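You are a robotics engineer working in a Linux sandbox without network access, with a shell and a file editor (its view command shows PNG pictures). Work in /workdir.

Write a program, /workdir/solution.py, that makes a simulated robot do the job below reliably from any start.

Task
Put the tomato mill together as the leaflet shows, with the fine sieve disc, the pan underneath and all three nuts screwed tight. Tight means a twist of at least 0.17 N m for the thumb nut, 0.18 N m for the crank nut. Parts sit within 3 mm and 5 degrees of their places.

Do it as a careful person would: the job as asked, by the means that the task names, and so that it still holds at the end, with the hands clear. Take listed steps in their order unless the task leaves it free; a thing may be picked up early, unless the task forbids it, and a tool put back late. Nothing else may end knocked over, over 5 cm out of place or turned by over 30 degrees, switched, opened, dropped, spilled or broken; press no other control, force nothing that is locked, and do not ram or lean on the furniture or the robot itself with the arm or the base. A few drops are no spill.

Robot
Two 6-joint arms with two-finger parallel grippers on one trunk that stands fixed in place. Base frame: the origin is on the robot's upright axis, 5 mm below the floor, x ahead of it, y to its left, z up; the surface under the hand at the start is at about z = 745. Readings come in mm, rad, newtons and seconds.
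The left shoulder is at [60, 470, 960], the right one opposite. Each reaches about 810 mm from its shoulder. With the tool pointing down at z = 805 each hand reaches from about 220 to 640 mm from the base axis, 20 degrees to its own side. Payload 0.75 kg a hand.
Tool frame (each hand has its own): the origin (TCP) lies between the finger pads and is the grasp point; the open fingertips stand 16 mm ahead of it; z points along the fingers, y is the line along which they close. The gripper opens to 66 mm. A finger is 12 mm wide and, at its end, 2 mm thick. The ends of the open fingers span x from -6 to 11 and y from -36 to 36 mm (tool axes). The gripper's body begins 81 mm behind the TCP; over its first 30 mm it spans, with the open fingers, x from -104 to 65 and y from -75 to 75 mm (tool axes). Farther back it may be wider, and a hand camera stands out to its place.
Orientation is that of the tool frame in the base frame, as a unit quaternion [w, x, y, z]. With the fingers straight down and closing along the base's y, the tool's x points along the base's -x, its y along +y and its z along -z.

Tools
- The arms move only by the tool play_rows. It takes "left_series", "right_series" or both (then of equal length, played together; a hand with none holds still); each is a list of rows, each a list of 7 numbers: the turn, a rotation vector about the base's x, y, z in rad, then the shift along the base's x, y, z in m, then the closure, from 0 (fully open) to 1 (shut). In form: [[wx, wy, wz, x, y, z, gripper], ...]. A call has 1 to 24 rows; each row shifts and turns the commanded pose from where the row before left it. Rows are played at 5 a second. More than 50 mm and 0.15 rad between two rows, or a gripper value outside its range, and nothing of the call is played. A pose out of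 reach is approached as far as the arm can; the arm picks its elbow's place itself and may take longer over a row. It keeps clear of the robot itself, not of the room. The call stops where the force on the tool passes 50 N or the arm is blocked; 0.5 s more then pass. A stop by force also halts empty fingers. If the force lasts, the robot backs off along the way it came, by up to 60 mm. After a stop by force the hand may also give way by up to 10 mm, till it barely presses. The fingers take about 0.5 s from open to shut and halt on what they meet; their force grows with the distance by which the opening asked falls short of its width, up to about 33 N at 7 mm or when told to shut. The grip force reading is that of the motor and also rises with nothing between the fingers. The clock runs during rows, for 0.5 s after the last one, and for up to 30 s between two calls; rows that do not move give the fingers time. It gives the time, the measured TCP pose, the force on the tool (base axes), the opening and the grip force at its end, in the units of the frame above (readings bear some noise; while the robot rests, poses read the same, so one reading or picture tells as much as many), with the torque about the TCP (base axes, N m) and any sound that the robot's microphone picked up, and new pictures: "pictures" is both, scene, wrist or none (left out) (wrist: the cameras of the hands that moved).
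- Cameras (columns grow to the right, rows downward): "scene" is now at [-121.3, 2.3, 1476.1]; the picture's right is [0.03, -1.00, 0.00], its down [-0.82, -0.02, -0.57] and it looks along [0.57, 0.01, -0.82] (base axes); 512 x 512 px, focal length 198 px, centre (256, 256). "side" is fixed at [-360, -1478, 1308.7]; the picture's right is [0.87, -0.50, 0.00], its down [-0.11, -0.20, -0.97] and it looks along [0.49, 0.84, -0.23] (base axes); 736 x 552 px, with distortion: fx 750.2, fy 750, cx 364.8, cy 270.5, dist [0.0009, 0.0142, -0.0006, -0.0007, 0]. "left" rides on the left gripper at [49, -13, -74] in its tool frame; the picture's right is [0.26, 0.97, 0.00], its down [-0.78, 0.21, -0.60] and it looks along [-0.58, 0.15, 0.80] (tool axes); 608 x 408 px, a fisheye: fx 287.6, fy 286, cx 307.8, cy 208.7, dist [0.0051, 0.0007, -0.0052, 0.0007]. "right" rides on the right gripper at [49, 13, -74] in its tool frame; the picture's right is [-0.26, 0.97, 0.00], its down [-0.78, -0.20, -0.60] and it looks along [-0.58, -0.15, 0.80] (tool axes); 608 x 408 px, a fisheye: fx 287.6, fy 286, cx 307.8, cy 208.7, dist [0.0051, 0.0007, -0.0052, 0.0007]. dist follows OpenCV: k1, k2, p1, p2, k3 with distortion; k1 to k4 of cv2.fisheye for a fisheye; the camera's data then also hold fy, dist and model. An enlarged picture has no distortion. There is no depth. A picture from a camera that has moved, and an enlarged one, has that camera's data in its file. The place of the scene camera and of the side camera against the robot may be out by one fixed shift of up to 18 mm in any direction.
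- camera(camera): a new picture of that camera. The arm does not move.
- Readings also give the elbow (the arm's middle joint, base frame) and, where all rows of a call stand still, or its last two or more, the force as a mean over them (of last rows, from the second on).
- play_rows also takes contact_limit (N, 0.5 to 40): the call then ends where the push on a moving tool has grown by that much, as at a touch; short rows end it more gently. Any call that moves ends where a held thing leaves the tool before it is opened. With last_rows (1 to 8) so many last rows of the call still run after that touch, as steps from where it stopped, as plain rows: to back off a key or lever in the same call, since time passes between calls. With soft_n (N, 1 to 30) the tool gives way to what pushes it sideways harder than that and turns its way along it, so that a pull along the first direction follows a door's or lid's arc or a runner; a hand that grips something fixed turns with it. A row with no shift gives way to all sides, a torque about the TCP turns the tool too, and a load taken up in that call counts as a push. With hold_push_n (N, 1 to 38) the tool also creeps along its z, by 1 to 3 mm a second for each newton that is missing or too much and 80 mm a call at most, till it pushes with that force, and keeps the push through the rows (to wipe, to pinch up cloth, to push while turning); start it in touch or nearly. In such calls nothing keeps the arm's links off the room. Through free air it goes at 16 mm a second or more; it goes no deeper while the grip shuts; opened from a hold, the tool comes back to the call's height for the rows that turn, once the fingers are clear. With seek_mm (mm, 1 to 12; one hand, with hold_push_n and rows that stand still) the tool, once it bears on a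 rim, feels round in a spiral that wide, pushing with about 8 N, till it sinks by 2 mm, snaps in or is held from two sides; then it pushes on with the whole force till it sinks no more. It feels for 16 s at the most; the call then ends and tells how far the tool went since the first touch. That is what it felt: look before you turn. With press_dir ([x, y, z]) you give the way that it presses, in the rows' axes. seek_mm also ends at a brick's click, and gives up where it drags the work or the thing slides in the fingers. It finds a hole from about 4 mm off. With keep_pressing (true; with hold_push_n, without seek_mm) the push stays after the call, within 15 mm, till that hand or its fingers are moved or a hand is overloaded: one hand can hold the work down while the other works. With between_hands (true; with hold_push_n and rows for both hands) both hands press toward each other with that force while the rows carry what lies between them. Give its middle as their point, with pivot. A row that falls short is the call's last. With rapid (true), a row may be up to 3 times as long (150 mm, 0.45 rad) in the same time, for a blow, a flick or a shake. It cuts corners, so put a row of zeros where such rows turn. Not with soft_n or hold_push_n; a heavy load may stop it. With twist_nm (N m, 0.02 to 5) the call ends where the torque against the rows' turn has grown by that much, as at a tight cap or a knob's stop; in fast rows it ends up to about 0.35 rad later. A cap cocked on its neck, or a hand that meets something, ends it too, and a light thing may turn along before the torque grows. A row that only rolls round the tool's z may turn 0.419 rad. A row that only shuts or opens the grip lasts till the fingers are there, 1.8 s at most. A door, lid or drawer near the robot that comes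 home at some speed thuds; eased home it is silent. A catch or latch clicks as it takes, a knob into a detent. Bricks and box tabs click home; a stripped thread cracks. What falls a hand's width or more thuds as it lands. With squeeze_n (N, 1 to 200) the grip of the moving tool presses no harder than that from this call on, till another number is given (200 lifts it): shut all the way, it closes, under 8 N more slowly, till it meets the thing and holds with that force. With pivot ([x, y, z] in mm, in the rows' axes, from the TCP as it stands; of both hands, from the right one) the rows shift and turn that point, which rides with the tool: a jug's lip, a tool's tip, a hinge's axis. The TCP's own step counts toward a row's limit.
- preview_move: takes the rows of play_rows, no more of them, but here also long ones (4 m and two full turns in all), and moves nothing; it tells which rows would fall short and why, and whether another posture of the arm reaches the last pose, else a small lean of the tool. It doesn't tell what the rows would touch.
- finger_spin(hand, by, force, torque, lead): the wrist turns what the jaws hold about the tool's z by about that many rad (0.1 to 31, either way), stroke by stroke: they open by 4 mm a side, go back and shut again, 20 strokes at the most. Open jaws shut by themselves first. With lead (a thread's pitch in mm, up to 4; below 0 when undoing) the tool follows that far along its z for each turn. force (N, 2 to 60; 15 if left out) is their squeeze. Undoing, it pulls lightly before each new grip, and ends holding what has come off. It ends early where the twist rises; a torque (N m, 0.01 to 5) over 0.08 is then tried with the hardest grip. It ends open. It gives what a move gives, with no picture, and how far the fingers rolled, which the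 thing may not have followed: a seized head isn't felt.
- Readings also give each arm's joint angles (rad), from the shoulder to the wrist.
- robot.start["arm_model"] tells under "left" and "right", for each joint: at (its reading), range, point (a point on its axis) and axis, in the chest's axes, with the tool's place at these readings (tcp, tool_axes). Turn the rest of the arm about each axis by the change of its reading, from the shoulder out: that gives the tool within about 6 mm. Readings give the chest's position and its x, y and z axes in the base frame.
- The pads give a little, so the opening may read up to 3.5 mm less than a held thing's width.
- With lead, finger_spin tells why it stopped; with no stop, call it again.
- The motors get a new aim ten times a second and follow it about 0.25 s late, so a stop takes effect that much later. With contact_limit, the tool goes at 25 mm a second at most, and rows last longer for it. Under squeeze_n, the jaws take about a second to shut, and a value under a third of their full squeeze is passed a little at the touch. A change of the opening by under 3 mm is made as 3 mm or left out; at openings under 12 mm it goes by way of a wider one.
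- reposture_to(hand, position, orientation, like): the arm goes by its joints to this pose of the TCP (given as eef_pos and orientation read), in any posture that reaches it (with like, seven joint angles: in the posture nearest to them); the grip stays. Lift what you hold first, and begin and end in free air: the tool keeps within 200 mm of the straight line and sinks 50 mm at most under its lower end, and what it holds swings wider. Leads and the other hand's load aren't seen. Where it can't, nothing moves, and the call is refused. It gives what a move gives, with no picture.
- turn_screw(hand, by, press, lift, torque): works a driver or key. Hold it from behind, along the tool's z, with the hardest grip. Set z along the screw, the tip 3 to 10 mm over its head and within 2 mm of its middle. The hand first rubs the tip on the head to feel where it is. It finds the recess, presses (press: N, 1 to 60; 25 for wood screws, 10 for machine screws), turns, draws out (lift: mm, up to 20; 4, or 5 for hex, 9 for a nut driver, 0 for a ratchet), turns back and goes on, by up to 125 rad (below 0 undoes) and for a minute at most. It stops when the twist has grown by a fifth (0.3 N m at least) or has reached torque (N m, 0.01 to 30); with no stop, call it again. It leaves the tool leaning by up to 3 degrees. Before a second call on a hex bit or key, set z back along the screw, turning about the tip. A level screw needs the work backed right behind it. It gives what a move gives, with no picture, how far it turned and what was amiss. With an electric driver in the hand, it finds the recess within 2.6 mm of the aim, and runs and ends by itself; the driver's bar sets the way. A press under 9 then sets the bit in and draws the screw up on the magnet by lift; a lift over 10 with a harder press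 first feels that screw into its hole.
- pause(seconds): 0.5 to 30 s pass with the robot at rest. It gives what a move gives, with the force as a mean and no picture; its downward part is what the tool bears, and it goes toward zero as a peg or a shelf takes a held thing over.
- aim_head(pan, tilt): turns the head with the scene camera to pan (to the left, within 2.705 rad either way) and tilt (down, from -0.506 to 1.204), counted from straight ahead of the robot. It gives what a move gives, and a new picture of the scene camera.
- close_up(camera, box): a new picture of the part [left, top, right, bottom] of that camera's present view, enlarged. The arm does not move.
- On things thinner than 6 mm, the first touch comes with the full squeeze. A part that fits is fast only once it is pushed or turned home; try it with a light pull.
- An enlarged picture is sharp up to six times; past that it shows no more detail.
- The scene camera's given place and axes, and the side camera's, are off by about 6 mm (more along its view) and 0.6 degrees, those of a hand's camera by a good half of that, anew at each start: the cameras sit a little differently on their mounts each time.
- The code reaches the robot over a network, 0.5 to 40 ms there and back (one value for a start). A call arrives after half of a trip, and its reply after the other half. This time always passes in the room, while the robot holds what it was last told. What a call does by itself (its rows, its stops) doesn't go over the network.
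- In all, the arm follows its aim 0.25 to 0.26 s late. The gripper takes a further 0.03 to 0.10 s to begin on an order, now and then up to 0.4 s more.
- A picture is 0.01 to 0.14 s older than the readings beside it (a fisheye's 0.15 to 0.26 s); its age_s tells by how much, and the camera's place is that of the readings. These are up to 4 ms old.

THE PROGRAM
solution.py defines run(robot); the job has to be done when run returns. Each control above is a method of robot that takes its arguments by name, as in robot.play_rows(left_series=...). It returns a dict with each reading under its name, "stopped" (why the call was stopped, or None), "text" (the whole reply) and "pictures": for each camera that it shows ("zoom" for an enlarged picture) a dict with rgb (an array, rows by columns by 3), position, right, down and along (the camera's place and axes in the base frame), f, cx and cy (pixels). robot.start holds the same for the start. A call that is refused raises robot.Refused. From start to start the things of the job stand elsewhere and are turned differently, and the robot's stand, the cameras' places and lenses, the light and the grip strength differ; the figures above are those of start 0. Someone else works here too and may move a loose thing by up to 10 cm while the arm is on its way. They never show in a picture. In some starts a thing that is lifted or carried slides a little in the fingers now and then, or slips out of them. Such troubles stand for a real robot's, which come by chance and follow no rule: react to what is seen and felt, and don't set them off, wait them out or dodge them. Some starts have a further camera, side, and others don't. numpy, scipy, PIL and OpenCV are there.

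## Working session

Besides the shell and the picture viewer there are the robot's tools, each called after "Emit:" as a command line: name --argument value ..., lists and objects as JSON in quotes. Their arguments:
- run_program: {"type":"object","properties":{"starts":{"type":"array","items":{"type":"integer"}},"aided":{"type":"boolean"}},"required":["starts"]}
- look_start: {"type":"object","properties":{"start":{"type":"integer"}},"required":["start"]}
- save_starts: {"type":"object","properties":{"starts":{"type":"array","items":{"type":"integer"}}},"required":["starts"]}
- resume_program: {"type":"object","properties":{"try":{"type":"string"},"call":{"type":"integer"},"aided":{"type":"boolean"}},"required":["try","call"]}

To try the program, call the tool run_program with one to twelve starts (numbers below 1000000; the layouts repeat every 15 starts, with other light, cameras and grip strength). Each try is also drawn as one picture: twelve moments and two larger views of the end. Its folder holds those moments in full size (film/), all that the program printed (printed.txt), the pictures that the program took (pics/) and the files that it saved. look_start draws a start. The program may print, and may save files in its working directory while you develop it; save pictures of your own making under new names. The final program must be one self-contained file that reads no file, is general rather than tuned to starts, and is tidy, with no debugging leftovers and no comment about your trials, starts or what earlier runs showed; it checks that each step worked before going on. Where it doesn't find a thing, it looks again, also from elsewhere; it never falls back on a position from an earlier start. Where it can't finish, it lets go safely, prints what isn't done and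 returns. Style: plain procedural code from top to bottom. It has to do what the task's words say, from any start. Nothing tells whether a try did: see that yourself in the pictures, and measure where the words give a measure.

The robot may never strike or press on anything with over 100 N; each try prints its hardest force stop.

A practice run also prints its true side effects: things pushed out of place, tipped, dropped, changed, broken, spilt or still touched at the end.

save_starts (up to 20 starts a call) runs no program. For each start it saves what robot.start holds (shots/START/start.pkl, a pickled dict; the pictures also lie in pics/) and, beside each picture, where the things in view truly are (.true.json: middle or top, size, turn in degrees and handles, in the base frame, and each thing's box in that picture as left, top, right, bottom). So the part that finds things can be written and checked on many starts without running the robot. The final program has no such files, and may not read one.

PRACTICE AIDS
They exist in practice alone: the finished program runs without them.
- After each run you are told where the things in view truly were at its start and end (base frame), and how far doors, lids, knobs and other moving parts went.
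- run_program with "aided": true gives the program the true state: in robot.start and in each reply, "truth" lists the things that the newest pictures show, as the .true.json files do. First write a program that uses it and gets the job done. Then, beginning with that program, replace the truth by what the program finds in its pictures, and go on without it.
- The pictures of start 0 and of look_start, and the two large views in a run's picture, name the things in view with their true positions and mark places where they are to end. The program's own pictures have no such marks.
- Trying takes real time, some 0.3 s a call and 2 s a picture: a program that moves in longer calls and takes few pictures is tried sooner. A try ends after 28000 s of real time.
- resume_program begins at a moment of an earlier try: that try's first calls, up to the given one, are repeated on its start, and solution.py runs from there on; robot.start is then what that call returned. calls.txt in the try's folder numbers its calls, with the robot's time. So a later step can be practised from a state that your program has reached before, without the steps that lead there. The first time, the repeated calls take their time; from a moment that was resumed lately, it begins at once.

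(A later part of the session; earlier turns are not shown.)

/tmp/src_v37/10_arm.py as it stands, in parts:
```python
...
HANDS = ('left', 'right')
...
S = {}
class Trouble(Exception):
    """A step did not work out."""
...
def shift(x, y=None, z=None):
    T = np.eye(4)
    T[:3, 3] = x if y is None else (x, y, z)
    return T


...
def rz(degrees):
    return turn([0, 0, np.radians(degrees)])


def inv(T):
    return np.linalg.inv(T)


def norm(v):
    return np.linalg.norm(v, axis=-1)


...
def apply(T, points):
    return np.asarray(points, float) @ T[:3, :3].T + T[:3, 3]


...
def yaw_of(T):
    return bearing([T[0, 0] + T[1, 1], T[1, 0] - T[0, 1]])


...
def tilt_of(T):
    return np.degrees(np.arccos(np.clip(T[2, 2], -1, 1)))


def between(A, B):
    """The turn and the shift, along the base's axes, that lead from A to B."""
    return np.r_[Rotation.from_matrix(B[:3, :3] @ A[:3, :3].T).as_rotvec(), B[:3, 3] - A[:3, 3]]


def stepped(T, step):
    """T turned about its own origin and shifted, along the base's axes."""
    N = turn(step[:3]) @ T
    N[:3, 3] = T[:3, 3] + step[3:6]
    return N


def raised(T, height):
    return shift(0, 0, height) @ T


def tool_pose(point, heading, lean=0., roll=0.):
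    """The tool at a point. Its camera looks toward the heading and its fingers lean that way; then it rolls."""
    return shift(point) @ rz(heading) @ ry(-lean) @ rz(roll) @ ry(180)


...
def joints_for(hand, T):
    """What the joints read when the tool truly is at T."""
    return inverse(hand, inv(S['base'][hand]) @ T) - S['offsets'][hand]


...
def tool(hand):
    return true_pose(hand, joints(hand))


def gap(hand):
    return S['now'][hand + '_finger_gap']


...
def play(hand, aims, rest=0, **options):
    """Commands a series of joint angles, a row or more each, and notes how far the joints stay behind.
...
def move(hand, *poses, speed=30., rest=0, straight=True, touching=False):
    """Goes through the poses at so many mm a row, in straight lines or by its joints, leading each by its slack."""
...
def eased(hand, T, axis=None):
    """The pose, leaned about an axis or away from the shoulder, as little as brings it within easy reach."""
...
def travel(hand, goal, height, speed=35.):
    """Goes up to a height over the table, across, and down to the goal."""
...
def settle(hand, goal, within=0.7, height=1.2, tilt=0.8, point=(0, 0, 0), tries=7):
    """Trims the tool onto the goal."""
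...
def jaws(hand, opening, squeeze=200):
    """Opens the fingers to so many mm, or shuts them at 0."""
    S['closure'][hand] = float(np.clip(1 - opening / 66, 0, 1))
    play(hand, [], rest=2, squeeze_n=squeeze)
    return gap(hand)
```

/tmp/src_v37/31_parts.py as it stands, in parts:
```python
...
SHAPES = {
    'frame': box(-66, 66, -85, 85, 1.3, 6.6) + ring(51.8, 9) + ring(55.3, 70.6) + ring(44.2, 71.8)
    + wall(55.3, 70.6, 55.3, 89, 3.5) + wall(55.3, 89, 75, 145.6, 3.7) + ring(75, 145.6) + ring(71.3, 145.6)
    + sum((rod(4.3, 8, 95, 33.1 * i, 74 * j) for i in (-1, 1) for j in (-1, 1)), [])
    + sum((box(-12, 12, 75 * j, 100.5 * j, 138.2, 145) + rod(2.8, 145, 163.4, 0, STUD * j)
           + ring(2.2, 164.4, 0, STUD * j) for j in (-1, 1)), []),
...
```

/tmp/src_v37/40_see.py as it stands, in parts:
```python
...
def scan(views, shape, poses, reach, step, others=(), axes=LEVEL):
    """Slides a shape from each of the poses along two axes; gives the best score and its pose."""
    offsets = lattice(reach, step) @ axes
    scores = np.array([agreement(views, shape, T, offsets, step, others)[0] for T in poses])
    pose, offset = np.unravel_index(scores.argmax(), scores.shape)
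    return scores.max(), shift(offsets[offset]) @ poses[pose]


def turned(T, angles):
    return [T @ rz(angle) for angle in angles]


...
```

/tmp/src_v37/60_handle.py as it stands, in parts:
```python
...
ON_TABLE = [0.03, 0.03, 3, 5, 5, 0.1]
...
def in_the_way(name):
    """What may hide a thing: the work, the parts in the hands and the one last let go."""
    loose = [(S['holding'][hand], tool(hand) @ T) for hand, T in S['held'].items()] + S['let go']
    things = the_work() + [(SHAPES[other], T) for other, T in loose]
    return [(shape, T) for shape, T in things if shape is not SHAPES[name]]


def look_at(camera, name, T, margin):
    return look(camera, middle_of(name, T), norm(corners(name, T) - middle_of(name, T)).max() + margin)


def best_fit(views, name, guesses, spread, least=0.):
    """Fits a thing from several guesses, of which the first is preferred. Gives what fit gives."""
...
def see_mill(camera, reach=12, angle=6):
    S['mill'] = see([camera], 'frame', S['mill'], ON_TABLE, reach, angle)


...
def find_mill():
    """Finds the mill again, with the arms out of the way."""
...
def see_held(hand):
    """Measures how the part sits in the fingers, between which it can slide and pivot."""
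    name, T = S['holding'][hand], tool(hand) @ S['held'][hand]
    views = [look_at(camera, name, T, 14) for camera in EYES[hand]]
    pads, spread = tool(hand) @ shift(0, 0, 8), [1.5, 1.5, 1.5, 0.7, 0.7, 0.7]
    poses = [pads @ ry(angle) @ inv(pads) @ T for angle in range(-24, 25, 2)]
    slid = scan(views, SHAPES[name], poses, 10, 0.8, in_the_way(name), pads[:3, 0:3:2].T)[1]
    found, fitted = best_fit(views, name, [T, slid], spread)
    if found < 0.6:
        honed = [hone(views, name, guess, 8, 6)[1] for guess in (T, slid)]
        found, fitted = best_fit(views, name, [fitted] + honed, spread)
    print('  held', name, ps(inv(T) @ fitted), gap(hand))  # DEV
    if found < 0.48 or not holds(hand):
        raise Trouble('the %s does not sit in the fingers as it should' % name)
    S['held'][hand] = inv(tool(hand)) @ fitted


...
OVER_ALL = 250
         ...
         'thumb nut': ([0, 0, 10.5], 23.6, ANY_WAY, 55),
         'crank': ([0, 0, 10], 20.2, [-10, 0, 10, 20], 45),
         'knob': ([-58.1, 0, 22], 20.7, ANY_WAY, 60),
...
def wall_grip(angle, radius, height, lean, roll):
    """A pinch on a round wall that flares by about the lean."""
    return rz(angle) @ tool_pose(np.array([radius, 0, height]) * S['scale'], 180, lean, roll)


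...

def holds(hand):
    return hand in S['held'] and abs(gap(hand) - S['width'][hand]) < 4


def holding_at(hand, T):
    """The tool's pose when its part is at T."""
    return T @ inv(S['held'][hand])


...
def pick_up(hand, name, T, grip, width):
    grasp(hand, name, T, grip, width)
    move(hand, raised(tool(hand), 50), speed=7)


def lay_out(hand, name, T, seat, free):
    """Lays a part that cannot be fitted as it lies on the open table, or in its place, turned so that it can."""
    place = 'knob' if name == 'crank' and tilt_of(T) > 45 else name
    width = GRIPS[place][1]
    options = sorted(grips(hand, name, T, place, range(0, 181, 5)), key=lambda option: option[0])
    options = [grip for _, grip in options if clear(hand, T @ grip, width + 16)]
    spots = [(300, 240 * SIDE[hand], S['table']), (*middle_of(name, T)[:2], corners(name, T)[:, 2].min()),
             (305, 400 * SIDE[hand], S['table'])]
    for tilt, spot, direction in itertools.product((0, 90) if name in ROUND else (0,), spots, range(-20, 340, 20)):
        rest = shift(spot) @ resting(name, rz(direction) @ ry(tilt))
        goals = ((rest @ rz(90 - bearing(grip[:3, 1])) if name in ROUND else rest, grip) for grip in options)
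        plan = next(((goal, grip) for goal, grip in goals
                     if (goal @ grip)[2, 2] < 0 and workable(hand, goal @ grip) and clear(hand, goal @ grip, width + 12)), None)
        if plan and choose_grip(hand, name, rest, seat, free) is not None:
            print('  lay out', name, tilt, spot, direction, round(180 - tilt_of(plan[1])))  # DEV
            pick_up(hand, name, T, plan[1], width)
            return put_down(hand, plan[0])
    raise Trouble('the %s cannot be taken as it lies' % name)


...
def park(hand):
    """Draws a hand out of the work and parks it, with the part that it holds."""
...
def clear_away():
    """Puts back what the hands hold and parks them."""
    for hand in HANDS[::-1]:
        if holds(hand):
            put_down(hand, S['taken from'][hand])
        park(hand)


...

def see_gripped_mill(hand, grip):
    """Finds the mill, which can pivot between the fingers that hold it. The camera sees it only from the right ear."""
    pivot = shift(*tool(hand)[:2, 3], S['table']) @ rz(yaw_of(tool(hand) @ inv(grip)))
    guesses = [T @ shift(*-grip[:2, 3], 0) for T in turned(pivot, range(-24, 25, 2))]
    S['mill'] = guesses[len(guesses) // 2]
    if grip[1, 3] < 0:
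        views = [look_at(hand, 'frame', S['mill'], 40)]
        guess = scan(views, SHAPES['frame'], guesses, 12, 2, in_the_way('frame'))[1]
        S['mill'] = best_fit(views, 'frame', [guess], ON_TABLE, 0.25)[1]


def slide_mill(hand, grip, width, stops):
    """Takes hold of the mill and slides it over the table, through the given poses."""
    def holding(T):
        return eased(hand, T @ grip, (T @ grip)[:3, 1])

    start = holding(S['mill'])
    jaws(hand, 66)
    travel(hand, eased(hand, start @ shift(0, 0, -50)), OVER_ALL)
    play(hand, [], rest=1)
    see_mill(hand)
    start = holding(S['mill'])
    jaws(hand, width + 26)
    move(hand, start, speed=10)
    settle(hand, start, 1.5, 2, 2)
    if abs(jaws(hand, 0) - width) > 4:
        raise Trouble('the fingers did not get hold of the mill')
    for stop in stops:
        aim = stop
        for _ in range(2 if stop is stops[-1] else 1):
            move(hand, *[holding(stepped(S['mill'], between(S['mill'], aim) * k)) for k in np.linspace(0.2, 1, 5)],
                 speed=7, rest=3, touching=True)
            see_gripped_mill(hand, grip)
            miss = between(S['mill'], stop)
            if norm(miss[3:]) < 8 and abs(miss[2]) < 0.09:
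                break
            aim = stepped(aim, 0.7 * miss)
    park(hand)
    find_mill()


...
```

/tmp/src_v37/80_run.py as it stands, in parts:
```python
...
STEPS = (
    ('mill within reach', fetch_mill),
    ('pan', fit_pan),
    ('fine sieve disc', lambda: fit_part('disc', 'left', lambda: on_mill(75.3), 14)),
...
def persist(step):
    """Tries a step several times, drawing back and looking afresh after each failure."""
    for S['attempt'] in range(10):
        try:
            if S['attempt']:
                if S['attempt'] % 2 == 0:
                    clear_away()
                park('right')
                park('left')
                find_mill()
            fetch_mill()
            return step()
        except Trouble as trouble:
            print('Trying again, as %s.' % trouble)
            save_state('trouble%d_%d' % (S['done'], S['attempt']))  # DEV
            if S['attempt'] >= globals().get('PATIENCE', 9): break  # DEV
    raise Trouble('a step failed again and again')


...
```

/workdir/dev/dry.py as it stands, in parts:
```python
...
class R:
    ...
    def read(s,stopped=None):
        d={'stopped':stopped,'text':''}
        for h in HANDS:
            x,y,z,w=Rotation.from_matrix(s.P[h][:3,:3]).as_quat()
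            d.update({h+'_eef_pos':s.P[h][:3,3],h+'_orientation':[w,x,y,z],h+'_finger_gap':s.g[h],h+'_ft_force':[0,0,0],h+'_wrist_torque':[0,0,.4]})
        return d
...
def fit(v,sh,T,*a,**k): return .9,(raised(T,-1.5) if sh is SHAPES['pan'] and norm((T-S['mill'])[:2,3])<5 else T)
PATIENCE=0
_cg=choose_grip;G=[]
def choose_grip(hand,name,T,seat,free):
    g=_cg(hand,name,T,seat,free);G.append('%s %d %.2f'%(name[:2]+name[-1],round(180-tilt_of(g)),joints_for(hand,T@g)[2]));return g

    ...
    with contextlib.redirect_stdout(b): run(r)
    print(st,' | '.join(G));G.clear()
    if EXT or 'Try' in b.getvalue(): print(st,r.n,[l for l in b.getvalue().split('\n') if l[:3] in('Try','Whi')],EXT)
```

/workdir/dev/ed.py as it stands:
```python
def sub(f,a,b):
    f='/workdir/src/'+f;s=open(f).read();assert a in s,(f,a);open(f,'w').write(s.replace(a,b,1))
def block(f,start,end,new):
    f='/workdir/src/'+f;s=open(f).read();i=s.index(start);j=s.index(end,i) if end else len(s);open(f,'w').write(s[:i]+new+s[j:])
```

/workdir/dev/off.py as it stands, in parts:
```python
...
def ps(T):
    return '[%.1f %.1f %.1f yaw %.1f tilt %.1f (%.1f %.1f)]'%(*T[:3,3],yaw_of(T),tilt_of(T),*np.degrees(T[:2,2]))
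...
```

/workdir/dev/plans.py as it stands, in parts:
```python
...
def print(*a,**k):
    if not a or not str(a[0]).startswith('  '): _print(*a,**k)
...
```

```bash
cd /workdir && cat src/30_shapes.py src/40_see.py
```

```text
# ---------------------------------------------------------------- shapes
# A shape is a list of edges, of round sides (their outline depends on the view) and of solids that hide edges.

def path(points, spacing=1.5):
    points = np.array(points, float)
    along = np.r_[0, np.cumsum(norm(np.diff(points, axis=0)))]
    count = int(np.clip(along[-1] / spacing, 2, 3 * np.sqrt(along[-1]) + 20))
    stops = np.array([np.interp(np.linspace(0, along[-1], 2 * count + 1), along, axis) for axis in points.T]).T
    return [('edge', stops[1::2], unit(np.diff(stops[::2], axis=0)))]


def circle(r, z, x=0., y=0., start=0., end=360., count=120):
    a = np.radians(np.linspace(start, end, count + 1))
    return np.c_[x + r * np.cos(a), y + r * np.sin(a), z + 0 * a]


def ring(r, z, x=0., y=0.):
    return path(circle(r, z, x, y), min(1.5, r / 3))


def oblong(x0, x1, y0, y1, z):
    corners = [(x0, y0, z), (x1, y0, z), (x1, y1, z), (x0, y1, z)]
    return sum((path([corners[k - 1], corners[k]]) for k in range(4)), [])


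def rounded(edges, radius):
    """Rounded edges, given by their middle lines, and the solid that they enclose."""
    ball = radius * unit(np.array([v for v in itertools.product((-1, 0, 1), repeat=3) if any(v)], float))
    spots = np.vstack([at[np.linspace(0, len(at) - 1, 16).astype(int)] for _, at, _ in edges])
    return ([('bead', at, (along, way * radius)) for _, at, along in edges for way in (-1, 1)]
            + solid(*(spots[:, None] + ball)))


def solid(*points):
    hull = ConvexHull(np.vstack(points))
    return [('solid', np.unique(hull.equations.round(5), axis=0), hull.points[hull.vertices])]


def block(x0, x1, y0, y1, z0, z1):
    return solid([(x, y, z) for x in (x0, x1) for y in (y0, y1) for z in (z0, z1)])


def box(x0, x1, y0, y1, z0, z1):
    posts = sum((path([(x, y, z0), (x, y, z1)]) for x in (x0, x1) for y in (y0, y1)), [])
    return oblong(x0, x1, y0, y1, z0) + oblong(x0, x1, y0, y1, z1) + posts + block(x0, x1, y0, y1, z0, z1)


def side(r0, z0, r1, z1, x=0., y=0.):
    count = int(np.clip((z1 - z0) / 1.5, 2, 20))
    share = (np.arange(count) + 0.5) / count
    return [('side', np.c_[x + 0 * share, y + 0 * share, z0 + (z1 - z0) * share],
             (r0 + (r1 - r0) * share, (r1 - r0) / (z1 - z0)))]


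def rod(r, z0, z1, x=0., y=0.):
    return side(r, z0, r, z1, x, y) + solid(circle(r, z0, x, y, count=24), circle(r, z1, x, y, count=24))


def drum(r, z0, z1, x=0., y=0.):
    return rod(r, z0, z1, x, y) + ring(r, z0, x, y) + ring(r, z1, x, y)


def wall(r0, z0, r1, z1, thickness):
    rims = ((r0, z0), (r0 - thickness, z0), (r1, z1), (r1 - thickness, z1))
    return sum((solid(*[circle(r, z, 0, 0, a, a + 20, 2) for r, z in rims]) for a in range(0, 360, 20)),
               side(r0, z0, r1, z1))


def blade(r, start, end, z0, z1):
    rim = circle(r, np.linspace(z0, z1, 15), 0, 0, start, end, 14)
    root = rim * [0.22, 0.22, 1]
    shape = path(rim) + path([root[0], rim[0]]) + path([root[-1], rim[-1]])
    for k in range(14):
        top = np.r_[rim[k:k + 2], root[k:k + 2]]
        shape += solid(top, top - 1.5 * UP)
    return shape


# ---------------------------------------------------------------- fitting shapes to pictures

FINGER = solid([(x, y, 16) for x in (-3, 7.5) for y in (0, 2)], [(-9, 3.5, -62), (13, 3.5, -62)],
               [(x, y, z) for x in (-22, 25) for y in (19, 38) for z in (-45, -81)])
PALM = block(-35, 35, -75, 75, -200, -81)
PLATFORM = block(-300, 0, -700, 700, 0, 55)


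def sized(T):
    return T @ np.diag([S['scale']] * 3 + [1])


def corners(name, T):
    return apply(sized(T), np.vstack([points for kind, _, points in SHAPES[name] if kind == 'solid']))


def middle_of(name, T):
    return (corners(name, T).max(0) + corners(name, T).min(0)) / 2


def hidden(points, eye, shape, T, margin):
    """Which of the points the shape hides from the eye."""
    points, eye = apply(inv(T), points), apply(inv(T), eye)
    out = np.zeros(len(points), bool)
    for kind, planes, _ in shape:
        if kind == 'solid':
            start = points @ planes[:, :3].T + planes[:, 3] - margin
            slope = (eye - points) @ planes[:, :3].T
            cross = -start / np.where(abs(slope) < 1e-9, 1e-9, slope)
            out |= np.where(slope < 0, cross, 0).max(1, initial=0) < np.where(slope >= 0, cross, 1).min(1, initial=1)
    return out


def outline(view, shape, T, others=()):
    """The points and directions, in the shape's own frame, of the edges that a picture should show."""
    eye = view['place'][:3, 3]
    points, directions = [], []
    for kind, at, more in shape:
        if kind == 'edge':
            points.append(at)
            directions.append(more)
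        elif kind == 'bead':
            along, radius = more
            points.append(at + radius * unit(np.cross(along, apply(inv(sized(T)), eye) - at)))
            directions.append(along)
        elif kind == 'side':
            radius, slope = more
            toward = apply(inv(sized(T)), eye) - at[0]
            cosine = (radius[0] + slope * toward[2]) / max(norm(toward[:2]), 1e-6)
            for way in (-1, 1) if abs(cosine) < 1 else ():
                outward = rz(bearing(toward) + way * np.degrees(np.arccos(cosine)))[:3, 0]
                points.append(at + radius[:, None] * outward)
                directions.append(np.tile(unit(UP + slope * outward), (len(at), 1)))
    points, directions = np.vstack(points), np.vstack(directions)
    world = apply(sized(T), points)
    blocked = hidden(world, eye, shape, sized(T), -0.15)
    for other, place in others:
        blocked |= hidden(world, eye, other, sized(place), -0.15)
    for place, opening in view['hands']:
        blocked |= hidden(world, eye, PALM, place, 0)
        for way in (-1, 1):
            blocked |= hidden(world, eye, FINGER, place @ np.diag([1, way, 1, 1]) @ shift(0, opening / 2, 0), 0.3)
    return points[~blocked], directions[~blocked]


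def shown(view, pixels):
    return ((pixels > 4) & (pixels < np.subtract(view['rgb'].shape[1::-1], 5))).all(-1)


def in_picture(view, T, points, directions):
    """The pixels of edge points, the edges' normals there, and which of them lie inside the picture."""
    pixels = project(view, apply(sized(T), points))
    along = project(view, apply(sized(T), points + 0.1 * directions)) - pixels
    return pixels, unit(along[:, ::-1] * [1, -1]), shown(view, pixels)


def pixels_per_mm(view, point):
    return view['f'] / max(apply(inv(view['place']), point)[2], 10.)


def sample(image, pixels):
    flat = pixels.reshape(-1, pixels.shape[-2], 2).astype(np.float32)
    return cv2.remap(image, flat, None, cv2.INTER_LINEAR).reshape(pixels.shape[:-1] + image.shape[2:])


def slopes(view):
    """The picture's colour gradient as its products xx, xy and yy."""
    if 'slopes' not in view:
        tones = cv2.GaussianBlur(np.log(view['rgb'].astype(np.float32) + 30), (0, 0), 1.1)
        tones = 2.5 * tones - 1.5 * tones.mean(2, keepdims=True)
        gx, gy = cv2.Sobel(tones, -1, 1, 0) / 8, cv2.Sobel(tones, -1, 0, 1) / 8
        view['slopes'] = np.dstack([(gx * gx).mean(2), (gx * gy).mean(2), (gy * gy).mean(2)])
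    return view['slopes']


def edge_field(view, blur):
    """The doubled direction of the nearest edge at each pixel, of length 1 where the edge is plain."""
    blur = 1.2 ** round(np.log(blur) / np.log(1.2))
    key = ('field', blur)
    if key not in view:
        xx, xy, yy = cv2.GaussianBlur(slopes(view), (0, 0), blur).transpose(2, 0, 1)
        view[key] = np.dstack([xx - yy, 2 * xy]) / (xx + yy + np.float32(0.0005 / np.hypot(1, blur)))[..., None]
    return view[key]


def agreement(views, shape, T, offsets, step, others=()):
    """How well a shape's edges agree with the pictures, for each offset from a pose, and how many are in view."""
    total, count, in_view = np.zeros(len(offsets), np.float32), 0, 0
    for view in views:
        points, directions = outline(view, shape, T, others)
        _, normals, inside = in_picture(view, T, points, directions)
        use = np.nonzero(inside)[0][::1 + inside.sum() // (250 if len(offsets) < 2000 else 140)]
        if len(use) >= 12:
            local = apply(inv(view['place']) @ sized(T), points[use]).T.astype(np.float32)
            x, y, z = (np.add.outer(*pair) for pair in zip((offsets @ view['place'][:3, :3]).T.astype(np.float32), local))
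            zoom, (cx, cy), (nx, ny) = np.float32(view['f']) / z, np.float32(view['centre']), normals[use].T
            field = edge_field(view, max(0.4 * step * pixels_per_mm(view, T[:3, 3]), 0.6))
            field = cv2.remap(field, x * zoom + cx, y * zoom + cy, cv2.INTER_LINEAR)
            total += field.reshape(len(offsets), -1) @ np.float32(np.c_[nx * nx - ny * ny, 2 * nx * ny]).ravel()
            count, in_view = count + len(use), in_view + inside.sum()
    return total / max(count, 1), in_view


def lattice(reach, step):
    spots = np.arange(-reach, reach + step / 2, step)
    return np.dstack(np.meshgrid(spots, spots)).reshape(-1, 2)


def scan(views, shape, poses, reach, step, others=(), axes=LEVEL):
    """Slides a shape from each of the poses along two axes; gives the best score and its pose."""
    offsets = lattice(reach, step) @ axes
    scores = np.array([agreement(views, shape, T, offsets, step, others)[0] for T in poses])
    pose, offset = np.unravel_index(scores.argmax(), scores.shape)
    return scores.max(), shift(offsets[offset]) @ poses[pose]


def turned(T, angles):
    return [T @ rz(angle) for angle in angles]


def nearest_edges(view, pixels, normals, reach):
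    """How far along each normal the likeliest edge lies, in pixels, and how plain it is."""
    steps = np.arange(-np.ceil(2 * reach), np.ceil(2 * reach) + 0.1)
    xx, xy, yy = sample(slopes(view), pixels[:, None] + steps[:, None] * normals[:, None]).transpose(2, 0, 1)
    nx, ny = normals.T[:, :, None]
    across = np.sqrt(np.maximum((xx - yy) * (nx * nx - ny * ny) + 4 * xy * nx * ny, 0))
    left, middle, right = across[:, :-2], across[:, 1:-1], across[:, 2:]
    plain = np.where((middle >= left) & (middle > right), middle ** 2 / (middle ** 2 + 0.02 ** 2), 0)
    pick = np.arange(len(pixels)), (plain * middle ** 0.3 * np.exp(-0.5 * (steps[1:-1] / reach) ** 2)).argmax(1)
    fraction = (right - left)[pick] / np.maximum(2 * (2 * middle - left - right)[pick], 1e-9)
    return steps[1:-1][pick[1]] + np.clip(fraction, -0.5, 0.5), plain[pick]


def fit(views, shape, T, spread, others=(), reach=1.5, expected=None, growth=1e-9):
    """Fits a shape's edges to pictures. The spread tells how far it may turn (degrees) and shift (mm) from
    the expected pose, along its own axes; with growth, the common scale of all things is fitted too.
    Gives the share of its edges that were found, and its pose."""
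    expected = T if expected is None else expected
    spread = np.r_[np.radians(spread[:3]), spread[3:], growth]
    nudges = [stepped(np.eye(4), 1e-4 * e) for e in np.eye(6)] + [np.diag([1.0001] * 3 + [1])]
    found = 0
    for index, width in enumerate(np.geomspace(reach, 0.2, 7)):
        if index in (0, 3):
            outlines = [outline(view, shape, T, others) for view in views]
        rows, misses, hits = [np.diag(1 / spread)], [-np.r_[between(np.eye(4), inv(expected) @ T), 0] / spread], []
        for view, (points, directions) in zip(views, outlines):
            pixels, normals, inside = in_picture(view, T, points, directions)
            if inside.sum() < 6:
                continue
            points, pixels, normals = points[inside], pixels[inside], normals[inside]
            zoom = pixels_per_mm(view, apply(sized(T), points.mean(0)))
            window = max(width * zoom, 1.5)
            miss, plain = nearest_edges(view, pixels, normals, window)
            J = np.array([((project(view, apply(sized(T @ nudge), points)) - pixels) * normals).sum(1) / 1e-4
                          for nudge in nudges]).T
            weight = np.sqrt(plain / (1 + (miss / (0.7 * window)) ** 2)) / max(0.5 * zoom, 1.5)
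            rows.append(J * weight[:, None])
            misses.append(miss * weight)
            hits.append(np.sqrt(plain) * (abs(miss) < max(0.35 * zoom, 1.2)))
        if sum(map(len, hits)) < 12:
            return 0., T
        step = np.linalg.lstsq(np.vstack(rows), np.concatenate(misses), rcond=None)[0]
        T = T @ stepped(np.eye(4), step)
        S['scale'] *= 1 + step[6]
        found = np.concatenate(hits).mean()
    return found, T


def looks_amiss(view, name, T):
    """How far the colour and the pattern at a thing's place are from that thing's."""
    points = np.vstack([(corners + corners.mean(0)) / 2 for kind, _, corners in SHAPES[name] if kind == 'solid'])
    pixels = project(view, apply(sized(T), points))
    red, green, blue = np.log(sample(view['rgb'], pixels) + 10.).mean(0)
    pattern = np.median(np.sqrt(sample(slopes(view), pixels)[:, ::2].sum(1))) * pixels_per_mm(view, T[:3, 3])
    looks = np.array([red - green, green - blue, 4 * pattern])
    S['looks'] = looks  # DEV
    return norm(looks - np.clip(looks, *LOOKS.get(name, LOOKS['grey'])))


def hone(views, name, T, reach, angle):
    """Closes in on a thing that may lie any way, by ever smaller turns and shifts. Gives what fit gives."""
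    shape, others = SHAPES[name] + TEXTURES.get(name, []), in_the_way(name)
    for share in (1, 0.8, 0.6, 0.4, 0.25, 0.15):
        middle = middle_of(name, T)
        sight = unit(middle - views[0]['place'][:3, 3])
        turns = np.radians(angle * share) * np.r_[[[0, 0, 0]], np.eye(3), -np.eye(3)]
        depths = np.linspace(-reach, reach, 7 if share == 1 else 3) * share ** 2 if len(views) > 1 else [0]
        poses = [shift(middle + sight * depth) @ turn(vector) @ shift(-middle) @ T for vector in turns for depth in depths]
        poses += turned(T, range(15, 360, 15) if name == 'rotor' else [])
        T = scan(views, shape, poses, reach * share / 2, reach * share / 6, others)[1]
    return fit(views, SHAPES[name], T, [4, 4, 4, 3, 3, 3], others)


def sightings(view, name, attitudes, places, reach, step):
    """The likeliest poses of a thing near the given places, each with its score, the best first.
    A pose that shows few edges counts for less, as these may agree by chance."""
    shape, offsets, rough = SHAPES[name] + TEXTURES.get(name, []), lattice(reach, step) @ LEVEL, []
    plenty = 0.8 * max(len(outline(dict(view, hands=[]), shape, places[0] @ T)[0]) for T in attitudes[::7])

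    def weight(count):
        return np.minimum(np.divide(count, plenty), 1) ** 0.6

    for place in places:
        if shown(view, project(view, place[:3, 3] + offsets)).mean() > 0.2:
            scores, counts = zip(*[agreement([view], shape, place @ T, offsets, step) for T in attitudes])
            scores = weight(counts)[:, None] * scores
            best = scores.max(0).reshape(round(2 * reach / step) + 1, -1)
            for peak in np.flatnonzero((best == cv2.dilate(best, np.ones((9, 9)))) & (best > 0.05)):
                rough.append((best.flat[peak], shift(offsets[peak]) @ place @ attitudes[scores[:, peak].argmax()]))
    rough = sorted(rough, key=lambda seen: -seen[0])[:60]
    out = []
    for _, T in sorted(rough, key=lambda seen: looks_amiss(view, name, seen[1]) - seen[0])[:10]:
        if tilt_of(T) > 1:
            found, T = hone([view], name, T, 4 * step, 10)
        else:
            T = scan([view], shape, turned(T, [0] if name in ROUND else range(-6, 7, 2)), step, step / 3)[1]
            found, T = fit([view], SHAPES[name], T, [0.01, 0.01, 3, 5, 5, 0.01])
        if all(norm(T[:3, 3] - other[:3, 3]) > 15 for _, other in out):
            scores, count = agreement([view], shape, T, np.zeros((1, 3)), 1)
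            out.append((weight(count) * (found + scores[0]) / 2 - looks_amiss(view, name, T), T))
    return sorted(out, key=lambda seen: -seen[0])
```

View /workdir/runs/037_start29/film.png

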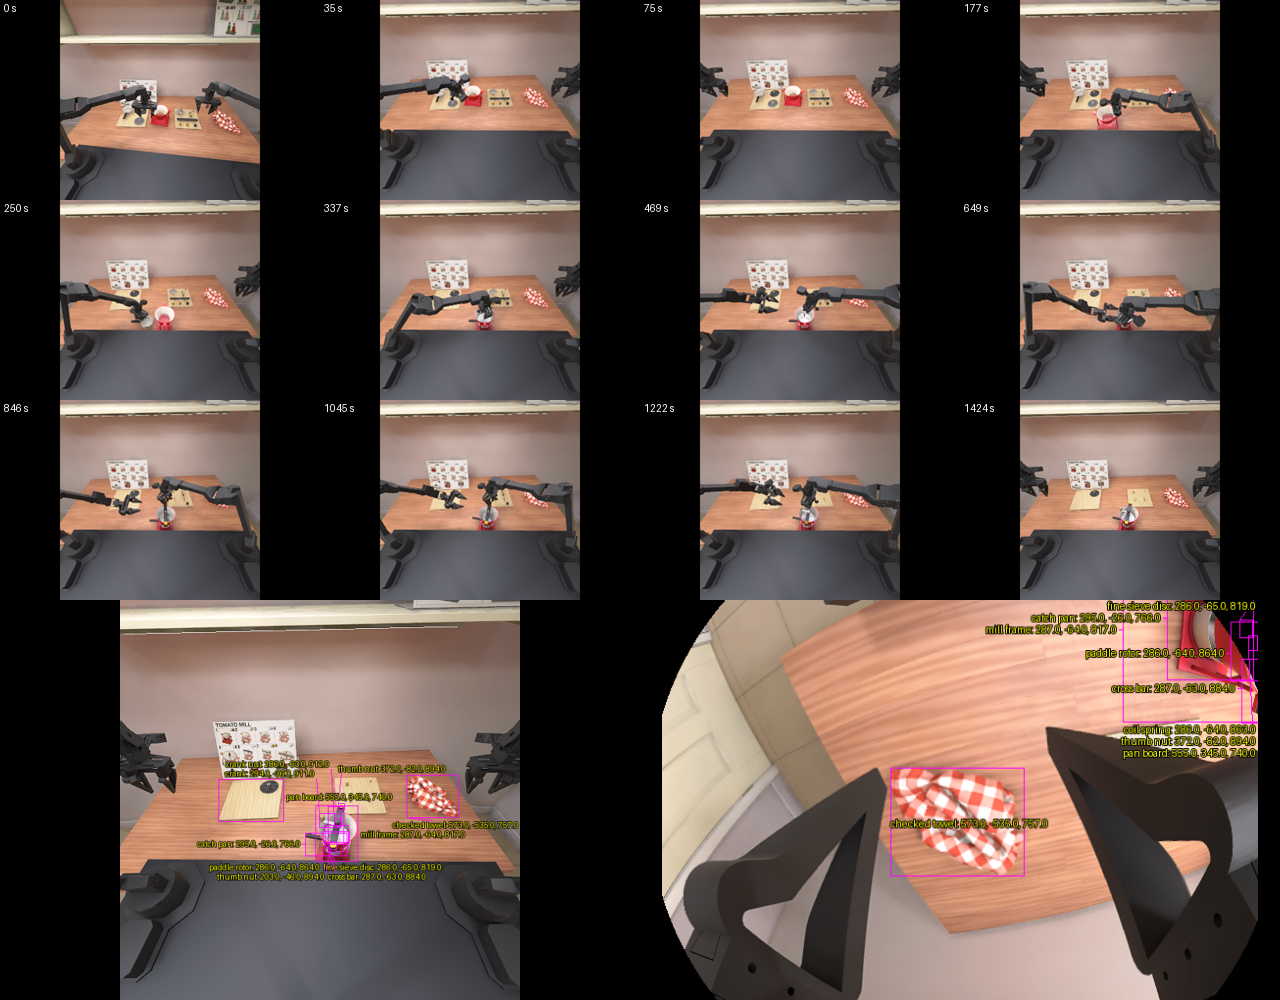

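```bash
cd /workdir
cat > /tmp/e.py <<'E'
exec(open('/workdir/dev/ed.py').read())
sub('60_handle.py','''def holds(hand):
    return hand in S['held'] and abs(gap(hand) - S['width'][hand]) < 4
''','''def holds(hand):
    return hand in S['held'] and gap(hand) > S['width'][hand] / 4 - 1


def has_slid(hand):
    """Whether the fingers no longer hold their part where they took it."""
    return hand in S['held'] and abs(gap(hand) - S['width'][hand]) > 4
''')
sub('60_handle.py','if found < 0.48 or not holds(hand):','if found < 0.48 or has_slid(hand):')
sub('60_handle.py','''    move(hand, raised(tool(hand), 50), speed=7)
''','''    move(hand, raised(tool(hand), 50), speed=7)
    if has_slid(hand):
        raise Trouble('the %s slid in the fingers' % name)
''')
sub('60_handle.py',"[-10, 0, 10, 20], 45)","[-10, 0, 10, 20], 30)")
sub('60_handle.py',"place = 'knob' if name == 'crank' and tilt_of(T) > 45 else name","place = 'knob' if name == 'crank' else name")
sub('80_run.py',"if S['attempt'] % 2 == 0:","if S['attempt'] % 2 == 0 or any(map(has_slid, HANDS)):")
block('60_handle.py','def see_gripped_mill',None,'''def see_gripped_mill(hand, grip):
    """Finds the mill, and gives the degrees by which it has twisted between the fingers that hold it.
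    The camera sees it only from the right ear."""
    pivot = shift(*tool(hand)[:2, 3], S['table']) @ rz(yaw_of(tool(hand) @ inv(grip)))
    guesses = [T @ shift(*-grip[:2, 3], 0) for T in turned(pivot, range(-32, 33, 2))]
    S['mill'] = guesses[len(guesses) // 2]
    if grip[1, 3] < 0:
        views = [look_at(hand, 'frame', S['mill'], 40)]
        guess = scan(views, SHAPES['frame'], guesses, 12, 2, in_the_way('frame'))[1]
        S['mill'] = best_fit(views, 'frame', [guess], ON_TABLE, 0.25)[1]
    return abs(yaw_of(inv(pivot) @ S['mill']))


def slide_mill(hand, grip, width, stops):
    """Takes hold of the mill and slides it over the table through the given poses, for as long as it follows.
    As it turns it strays toward the robot, so the hand aims a little farther out."""
    def holding(T):
        return eased(hand, T @ grip, (T @ grip)[:3, 1])

    start = holding(S['mill'])
    jaws(hand, 66)
    travel(hand, eased(hand, start @ shift(0, 0, -50)), OVER_ALL)
    play(hand, [], rest=1)
    see_mill(hand)
    start = holding(S['mill'])
    jaws(hand, width + 26)
    move(hand, start, speed=10)
    settle(hand, start, 1.5, 2, 2)
    if abs(jaws(hand, 0) - width) > 4:
        raise Trouble('the fingers did not get hold of the mill')
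    for stop in stops:
        aim = shift(6 * abs(between(S['mill'], stop)[2]), 0, 0) @ stop
        for _ in range(3 if stop is stops[-1] else 1):
            move(hand, *[holding(stepped(S['mill'], between(S['mill'], aim) * k)) for k in np.linspace(0.2, 1, 5)],
                 speed=7, rest=3, touching=True)
            twist = see_gripped_mill(hand, grip)
            miss = between(S['mill'], stop)
            print('  slid', hand, grip[1, 3].round(), ps(S['mill']), round(twist), gap(hand), S['now'][hand + '_wrist_torque'][2], (tool(hand) - start)[2, 3].round())  # DEV
            if twist > 16 or (norm(miss[3:]) < 8 and abs(miss[2]) < 0.09):
                break
            aim = stepped(aim, 0.7 * miss)
    park(hand)
    find_mill()


def fetch_mill():
    """Brings the mill to where an upright tool reaches all of it, its open front toward the left arm.
    It is drawn by its rim, and then by the ear that leads the way: pushed from behind, it would tip."""
    work = shift(285, -38, S['table']) @ rz(-92)
    for leeway in np.arange(15, 31, 3) + 13 * bool(S['fitted'] or S['loose'].get('pan') == []):
        mill, miss = S['mill'], between(S['mill'], work)
        if norm(miss[3:]) < leeway and abs(miss[2]) < leeway / 100:
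            return
        clear_away()
        unturned = abs(yaw_of(mill)) < 45
        if unturned and mill[0, 3] > 330:
            slide_mill('left', wall_grip(165, 73.9, 146.6, 22, -90), 5.5,
                       [mill @ shift((290 - mill[0, 3]) / mill[0, 0], 0, 0)])
        else:
            sideways = [shift(miss[3:] + [10, -10, 0]) @ mill] if unturned and norm(miss[3:]) > 30 else []
            ears = np.array([[0, -85, 147], [0, 85, 147]])[:1 if unturned else 2] * S['scale']
            ways = apply(inv(mill) @ work, ears) - ears
            ear = ears[np.argmax(norm(ways) + 0.5 * ways[:, 1] * np.sign(ears[:, 1]))]
            slide_mill('right', tool_pose(ear, 90), 24 * S['scale'], sideways + [work])
    raise Trouble('the mill could not be brought within reach')
''')
E
python3 /tmp/e.py; cat dev/off.py | head -40
```

```text
import glob,pickle,sys,json
sys.path.insert(0,'/workdir/dev')
for _f in sorted(glob.glob('/workdir/src/[1-8]*.py')): exec(compile(open(_f).read(),_f,'exec'))
from plot import plot,grid
np.set_printoptions(precision=2,suppress=True,linewidth=170)
def rundir(run): return run if '/' in run else glob.glob('/workdir/runs/%03d_start%s'%(int(run.split('_')[0]),run.split('_')[1]))[0]
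def views(run,state='end',load=True,keep=True):
    run=rundir(run)
    S.update(pickle.load(open(run+'/state_%s.pkl'%state,'rb')))
    V=pickle.load(open(run+'/views.pkl','rb'))
    files=sorted(glob.glob(run+'/pics/*_zoom.png'),key=lambda f:int(f.split('/')[-1].split('_')[0]))
    own=sorted(glob.glob(run+'/v_*.jpg'))
    if own: files=own
    for v,f in zip(V,files):
        v['file']=f
        if not keep or v['call']<52: v['place']=camera_place(v['camera'],v['given'])
        if load: v['rgb']=cv2.imread(f)[...,::-1].copy()
    if len(files)!=len(V): print('files',len(files),'views',len(V))
    return V
def ps(T):
    return '[%.1f %.1f %.1f yaw %.1f tilt %.1f (%.1f %.1f)]'%(*T[:3,3],yaw_of(T),tilt_of(T),*np.degrees(T[:2,2]))
def tile(v,im=None,size=400,text=''):
    im=(v['rgb'] if im is None else im)[...,::-1]
    if v['camera']!='scene': im=im[::-1,::-1]
    im=cv2.resize(np.ascontiguousarray(im),(size,size),interpolation=cv2.INTER_AREA if size<im.shape[0] else cv2.INTER_CUBIC)
    cv2.putText(im,'%s %s %s %s'%(v.get('id',''),v['camera'][0],v.get('tag',''),text),(3,14),0,0.45,(255,255,0),1)
    return im
def draw(v,items,size=500,text='',others=()):
    k=size/len(v['rgb']);im=cv2.resize(v['rgb'],(size,size),interpolation=cv2.INTER_AREA if k<1 else cv2.INTER_CUBIC)
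    for n,(shape,T) in enumerate(items):
        if isinstance(shape,str): shape=SHAPES[shape]
        P,D=outline(v,shape,T,others)
        for p in (project(v,apply(sized(T),P))+0.5)*k-0.5:
            if abs(p).max()<5000: cv2.circle(im,tuple(np.round(p*16).astype(int)),12,[(0,255,0),(0,255,255),(255,0,255)][n%3],-1,cv2.LINE_AA,4)
    return tile(v,im,size,text)
NAMES={'mill frame':'frame','catch pan':'pan','fine sieve disc':'disc','paddle rotor':'rotor','coil spring':'spring','cross bar':'bar','crank':'crank','thumb nut':'thumb nut','crank nut':'crank nut'}
def true_T(t,s=1):
    n=NAMES[t['name']]
    return shift(*t['centre'][:2],t['foot_top_z'][0])@rz(t['yaw']+90)@shift({'pan':37.5,'crank':29}.get(n,0)*s,0,0)
def truths(start):
```

```bash
cd /workdir && cat > /tmp/e.py <<'E'
exec(open('/workdir/dev/ed.py').read())
sub('60_handle.py',"13 * bool(S['fitted'] or S['loose'].get('pan') == [])","13 * bool(S['tried'])")
sub('80_run.py',"    ('mill within reach', fetch_mill),\n","")
E
python3 /tmp/e.py
sed -e "s/^for st in map.*/for st,(dx,dy,da) in [(0,o) for o in [(round(r*np.cos(a)),round(r*np.sin(a)),d) for r,dd in ((28,16),) for a in np.arange(8)*np.pi\/4 for d in (-dd,0,dd)]]:\n    def fetch_mill(): S['mill']=shift(285+dx,-38+dy,S['table'])@rz(-92+da)/" -e "s/print(st,' | '.join(G))/print(dx,dy,da,end=' ')/" -e "s/if EXT or 'Try' in b.getvalue(): //" dev/dry.py > dev/dry2.py; timeout 550 python3 dev/dry2.py 2>&1 | cut -c1-250
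```

```text
28 0 -16 0 720 [] {}
28 0 0 0 719 [] {}
28 0 16 0 723 [] {(0, 'left'): array([-0.93,  0.35,  2.24, -0.66,  0.24,  1.01]), (5, 'left'): array([-0.79,  0.27,  2.52, -2.53,  1.07, -0.2 ]), (6, 'left'): array([-0.79,  0.27,  2.52, -2.53,  1.07, -0.2 ]), (7, 'left'): array([-0.79,  0.11,  2.5 ,
20 20 -16 0 721 [] {}
20 20 0 0 720 [] {}
20 20 16 0 725 [] {(0, 'left'): array([-0.92,  0.31,  2.29, -0.61,  0.25,  0.98]), (5, 'left'): array([-0.75,  0.24,  2.59, -2.51,  1.11, -0.19]), (6, 'left'): array([-0.75,  0.24,  2.59, -2.51,  1.11, -0.19]), (7, 'left'): array([-0.76,  0.06,  2.57
0 28 -16 0 721 [] {}
0 28 0 0 720 [] {}
0 28 16 0 725 [] {(0, 'left'): array([-0.97,  0.28,  2.32, -0.51,  0.24,  0.83]), (5, 'left'): array([-0.79,  0.21,  2.66, -2.56,  1.13, -0.15]), (6, 'left'): array([-0.79,  0.21,  2.66, -2.56,  1.13, -0.15]), (7, 'left'): array([-0.8 ,  0.02,  2.64,
-20 20 -16 0 720 [] {}
-20 20 0 0 720 [] {}
-20 20 16 0 726 [] {(0, 'left'): array([-1.04,  0.27,  2.34, -0.44,  0.22,  0.7 ]), (5, 'left'): array([-0.89,  0.2 ,  2.69, -2.67,  1.13, -0.12]), (6, 'left'): array([-0.89,  0.2 ,  2.69, -2.67,  1.13, -0.12]), (7, 'left'): array([-0.9 , -0.01,  2.6
-28 0 -16 0 721 [] {}
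-28 0 0 0 721 [] {}
-28 0 16 0 725 [] {(0, 'left'): array([-1.1 ,  0.3 ,  2.28, -0.33,  0.23,  0.54]), (1, 'left'): array([-1.03, -0.38,  2.59, -2.17,  0.22,  2.28]), (5, 'left'): array([-0.99,  0.22,  2.65, -2.77,  1.1 , -0.1 ]), (6, 'left'): array([-0.99,  0.22,  2.65
-20 -20 -16 0 721 [] {}
-20 -20 0 0 721 [] {}
-20 -20 16 0 722 [] {(0, 'left'): array([-1.1 ,  0.34,  2.24, -0.37,  0.22,  0.57]), (1, 'left'): array([-1.05, -0.3 ,  2.53, -2.27,  0.22,  2.37]), (5, 'left'): array([-1.01,  0.25,  2.57, -2.78,  1.06, -0.11]), (6, 'left'): array([-1.01,  0.25,  2.
0 -28 -16 0 721 [] {}
0 -28 0 0 721 [] {}
0 -28 16 0 726 [] {(0, 'left'): array([-1.05,  0.37,  2.21, -0.49,  0.22,  0.74]), (1, 'left'): array([-1.  , -0.26,  2.38, -1.17,  0.22,  1.29]), (5, 'left'): array([-0.95,  0.27,  2.51, -2.71,  1.03, -0.15]), (6, 'left'): array([-0.95,  0.27,  2.51
20 -20 -16 0 719 [] {}
20 -20 0 0 719 [] {}
20 -20 16 0 725 [] {(0, 'left'): array([-0.98,  0.37,  2.19, -0.55,  0.24,  0.86]), (5, 'left'): array([-0.87,  0.28,  2.49, -2.62,  1.03, -0.19]), (6, 'left'): array([-0.87,  0.28,  2.49, -2.62,  1.03, -0.19]), (7, 'left'): array([-0.87,  0.12,  2.4
```

```bash
cd /workdir && cat > /tmp/e.py <<'E'
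exec(open('/workdir/dev/ed.py').read())
sub('60_handle.py',"abs(miss[2]) < leeway / 100","-0.16 < miss[2] < leeway / 100")
E
python3 /tmp/e.py
python3 - <<'E'
s=open('/workdir/dev/dry.py').read()
s=s.replace("G.append('%s %d %.2f'%(name[:2]+name[-1],round(180-tilt_of(g)),joints_for(hand,T@g)[2]));return g","G.append('%s %d %.2f'%(name[:2]+name[-1],round(180-tilt_of(g)),joints_for(hand,T@g)[2]) if g is not None else name+' NONE');return g").replace("PATIENCE=0","PATIENCE=1")
open('/workdir/dev/dry.py','w').write(s)
E
timeout 550 python3 dev/dry.py 2>&1 | cut -c1-250; printf 'main=run\nPATIENCE=5\nSTEPS=(("fetch",lambda:None),)\n' > dev/fetch.py; dev/build.sh dev/fetch.py
```

```text
0 dic 0 1.47 | ror 20 1.05 | spg 5 1.00 | bar 0 1.35 | tht 0 1.34 | tht 0 1.61 | crk 5 1.01 | crt 0 1.81
1 dic 0 1.58 | ror 30 1.04 | spg 15 1.03 | bar 0 1.12 | tht 0 1.10 | tht 5 1.51 | crk 15 1.04 | crt 0 1.66
2 dic 0 1.65 | ror 30 0.99 | spg 25 0.98 | bar 0 1.06 | tht 0 1.24 | tht 0 1.43 | crk 20 0.92 | crt 0 1.56
3 dic 0 1.54 | ror 10 1.04 | spg 0 1.01 | bar 0 1.56 | tht 0 1.60 | tht 0 1.80 | crk 0 1.07 | crt 0 1.96
4 dic 0 1.33 | ror 25 0.98 | spg 15 1.03 | bar 0 1.19 | tht 0 1.22 | tht 0 1.48 | crk 10 0.90 | crt 0 1.69
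5 dic 0 1.10 | ror 0 1.11 | spg 0 1.36 | bar 0 1.79 | tht 0 1.80 | tht 0 2.01 | crk 0 1.40 | crt 0 2.18
6 dic 0 1.54 | ror 30 1.00 | spg 25 0.95 | bar 0 1.08 | tht 0 1.29 | tht 0 1.45 | crk 20 0.91 | crt 0 1.56
7 dic 0 1.98 | ror 50 0.88 | spg 40 0.90 | bar 40 0.87 | tht 10 1.00 | tht 0 1.00 | crank NONE | crk 0 2.12 | crk 0 2.12 | crt 0 1.21
7 798 ['Trying again, as the crank had to be laid out anew.'] {}
8 dic 0 1.37 | ror 15 1.06 | spg 5 1.03 | bar 0 1.48 | tht 0 1.53 | tht 0 1.74 | crk 0 0.95 | crt 0 1.91
9 dic 0 1.62 | ror 25 1.01 | spg 15 1.02 | bar 0 1.22 | tht 0 1.28 | tht 0 1.52 | crk 10 0.90 | crt 0 1.71
10 dic 0 1.29 | ror 20 0.95 | spg 15 1.03 | bar 0 1.29 | tht 0 1.39 | tht 0 1.59 | crk 10 0.94 | crt 0 1.74
11 dic 0 1.24 | ror 10 1.07 | spg 0 1.11 | bar 0 1.57 | tht 0 1.58 | tht 0 1.80 | crk 0 1.15 | crt 0 1.99
12 dic 0 1.37 | ror 25 0.98 | spg 15 1.05 | bar 0 1.22 | tht 0 1.24 | tht 5 1.60 | crk 10 0.94 | crt 0 1.72
13 dic 0 1.54 | ror 30 0.99 | spg 20 1.02 | bar 0 1.10 | tht 15 1.08 | tht 5 1.53 | crk 15 0.92 | crt 0 1.63
14 dic 0 1.53 | ror 35 1.04 | spg 25 1.02 | bar 0 1.00 | tht 0 1.10 | tht 0 1.35 | crk 20 0.93 | crt 0 1.54
```

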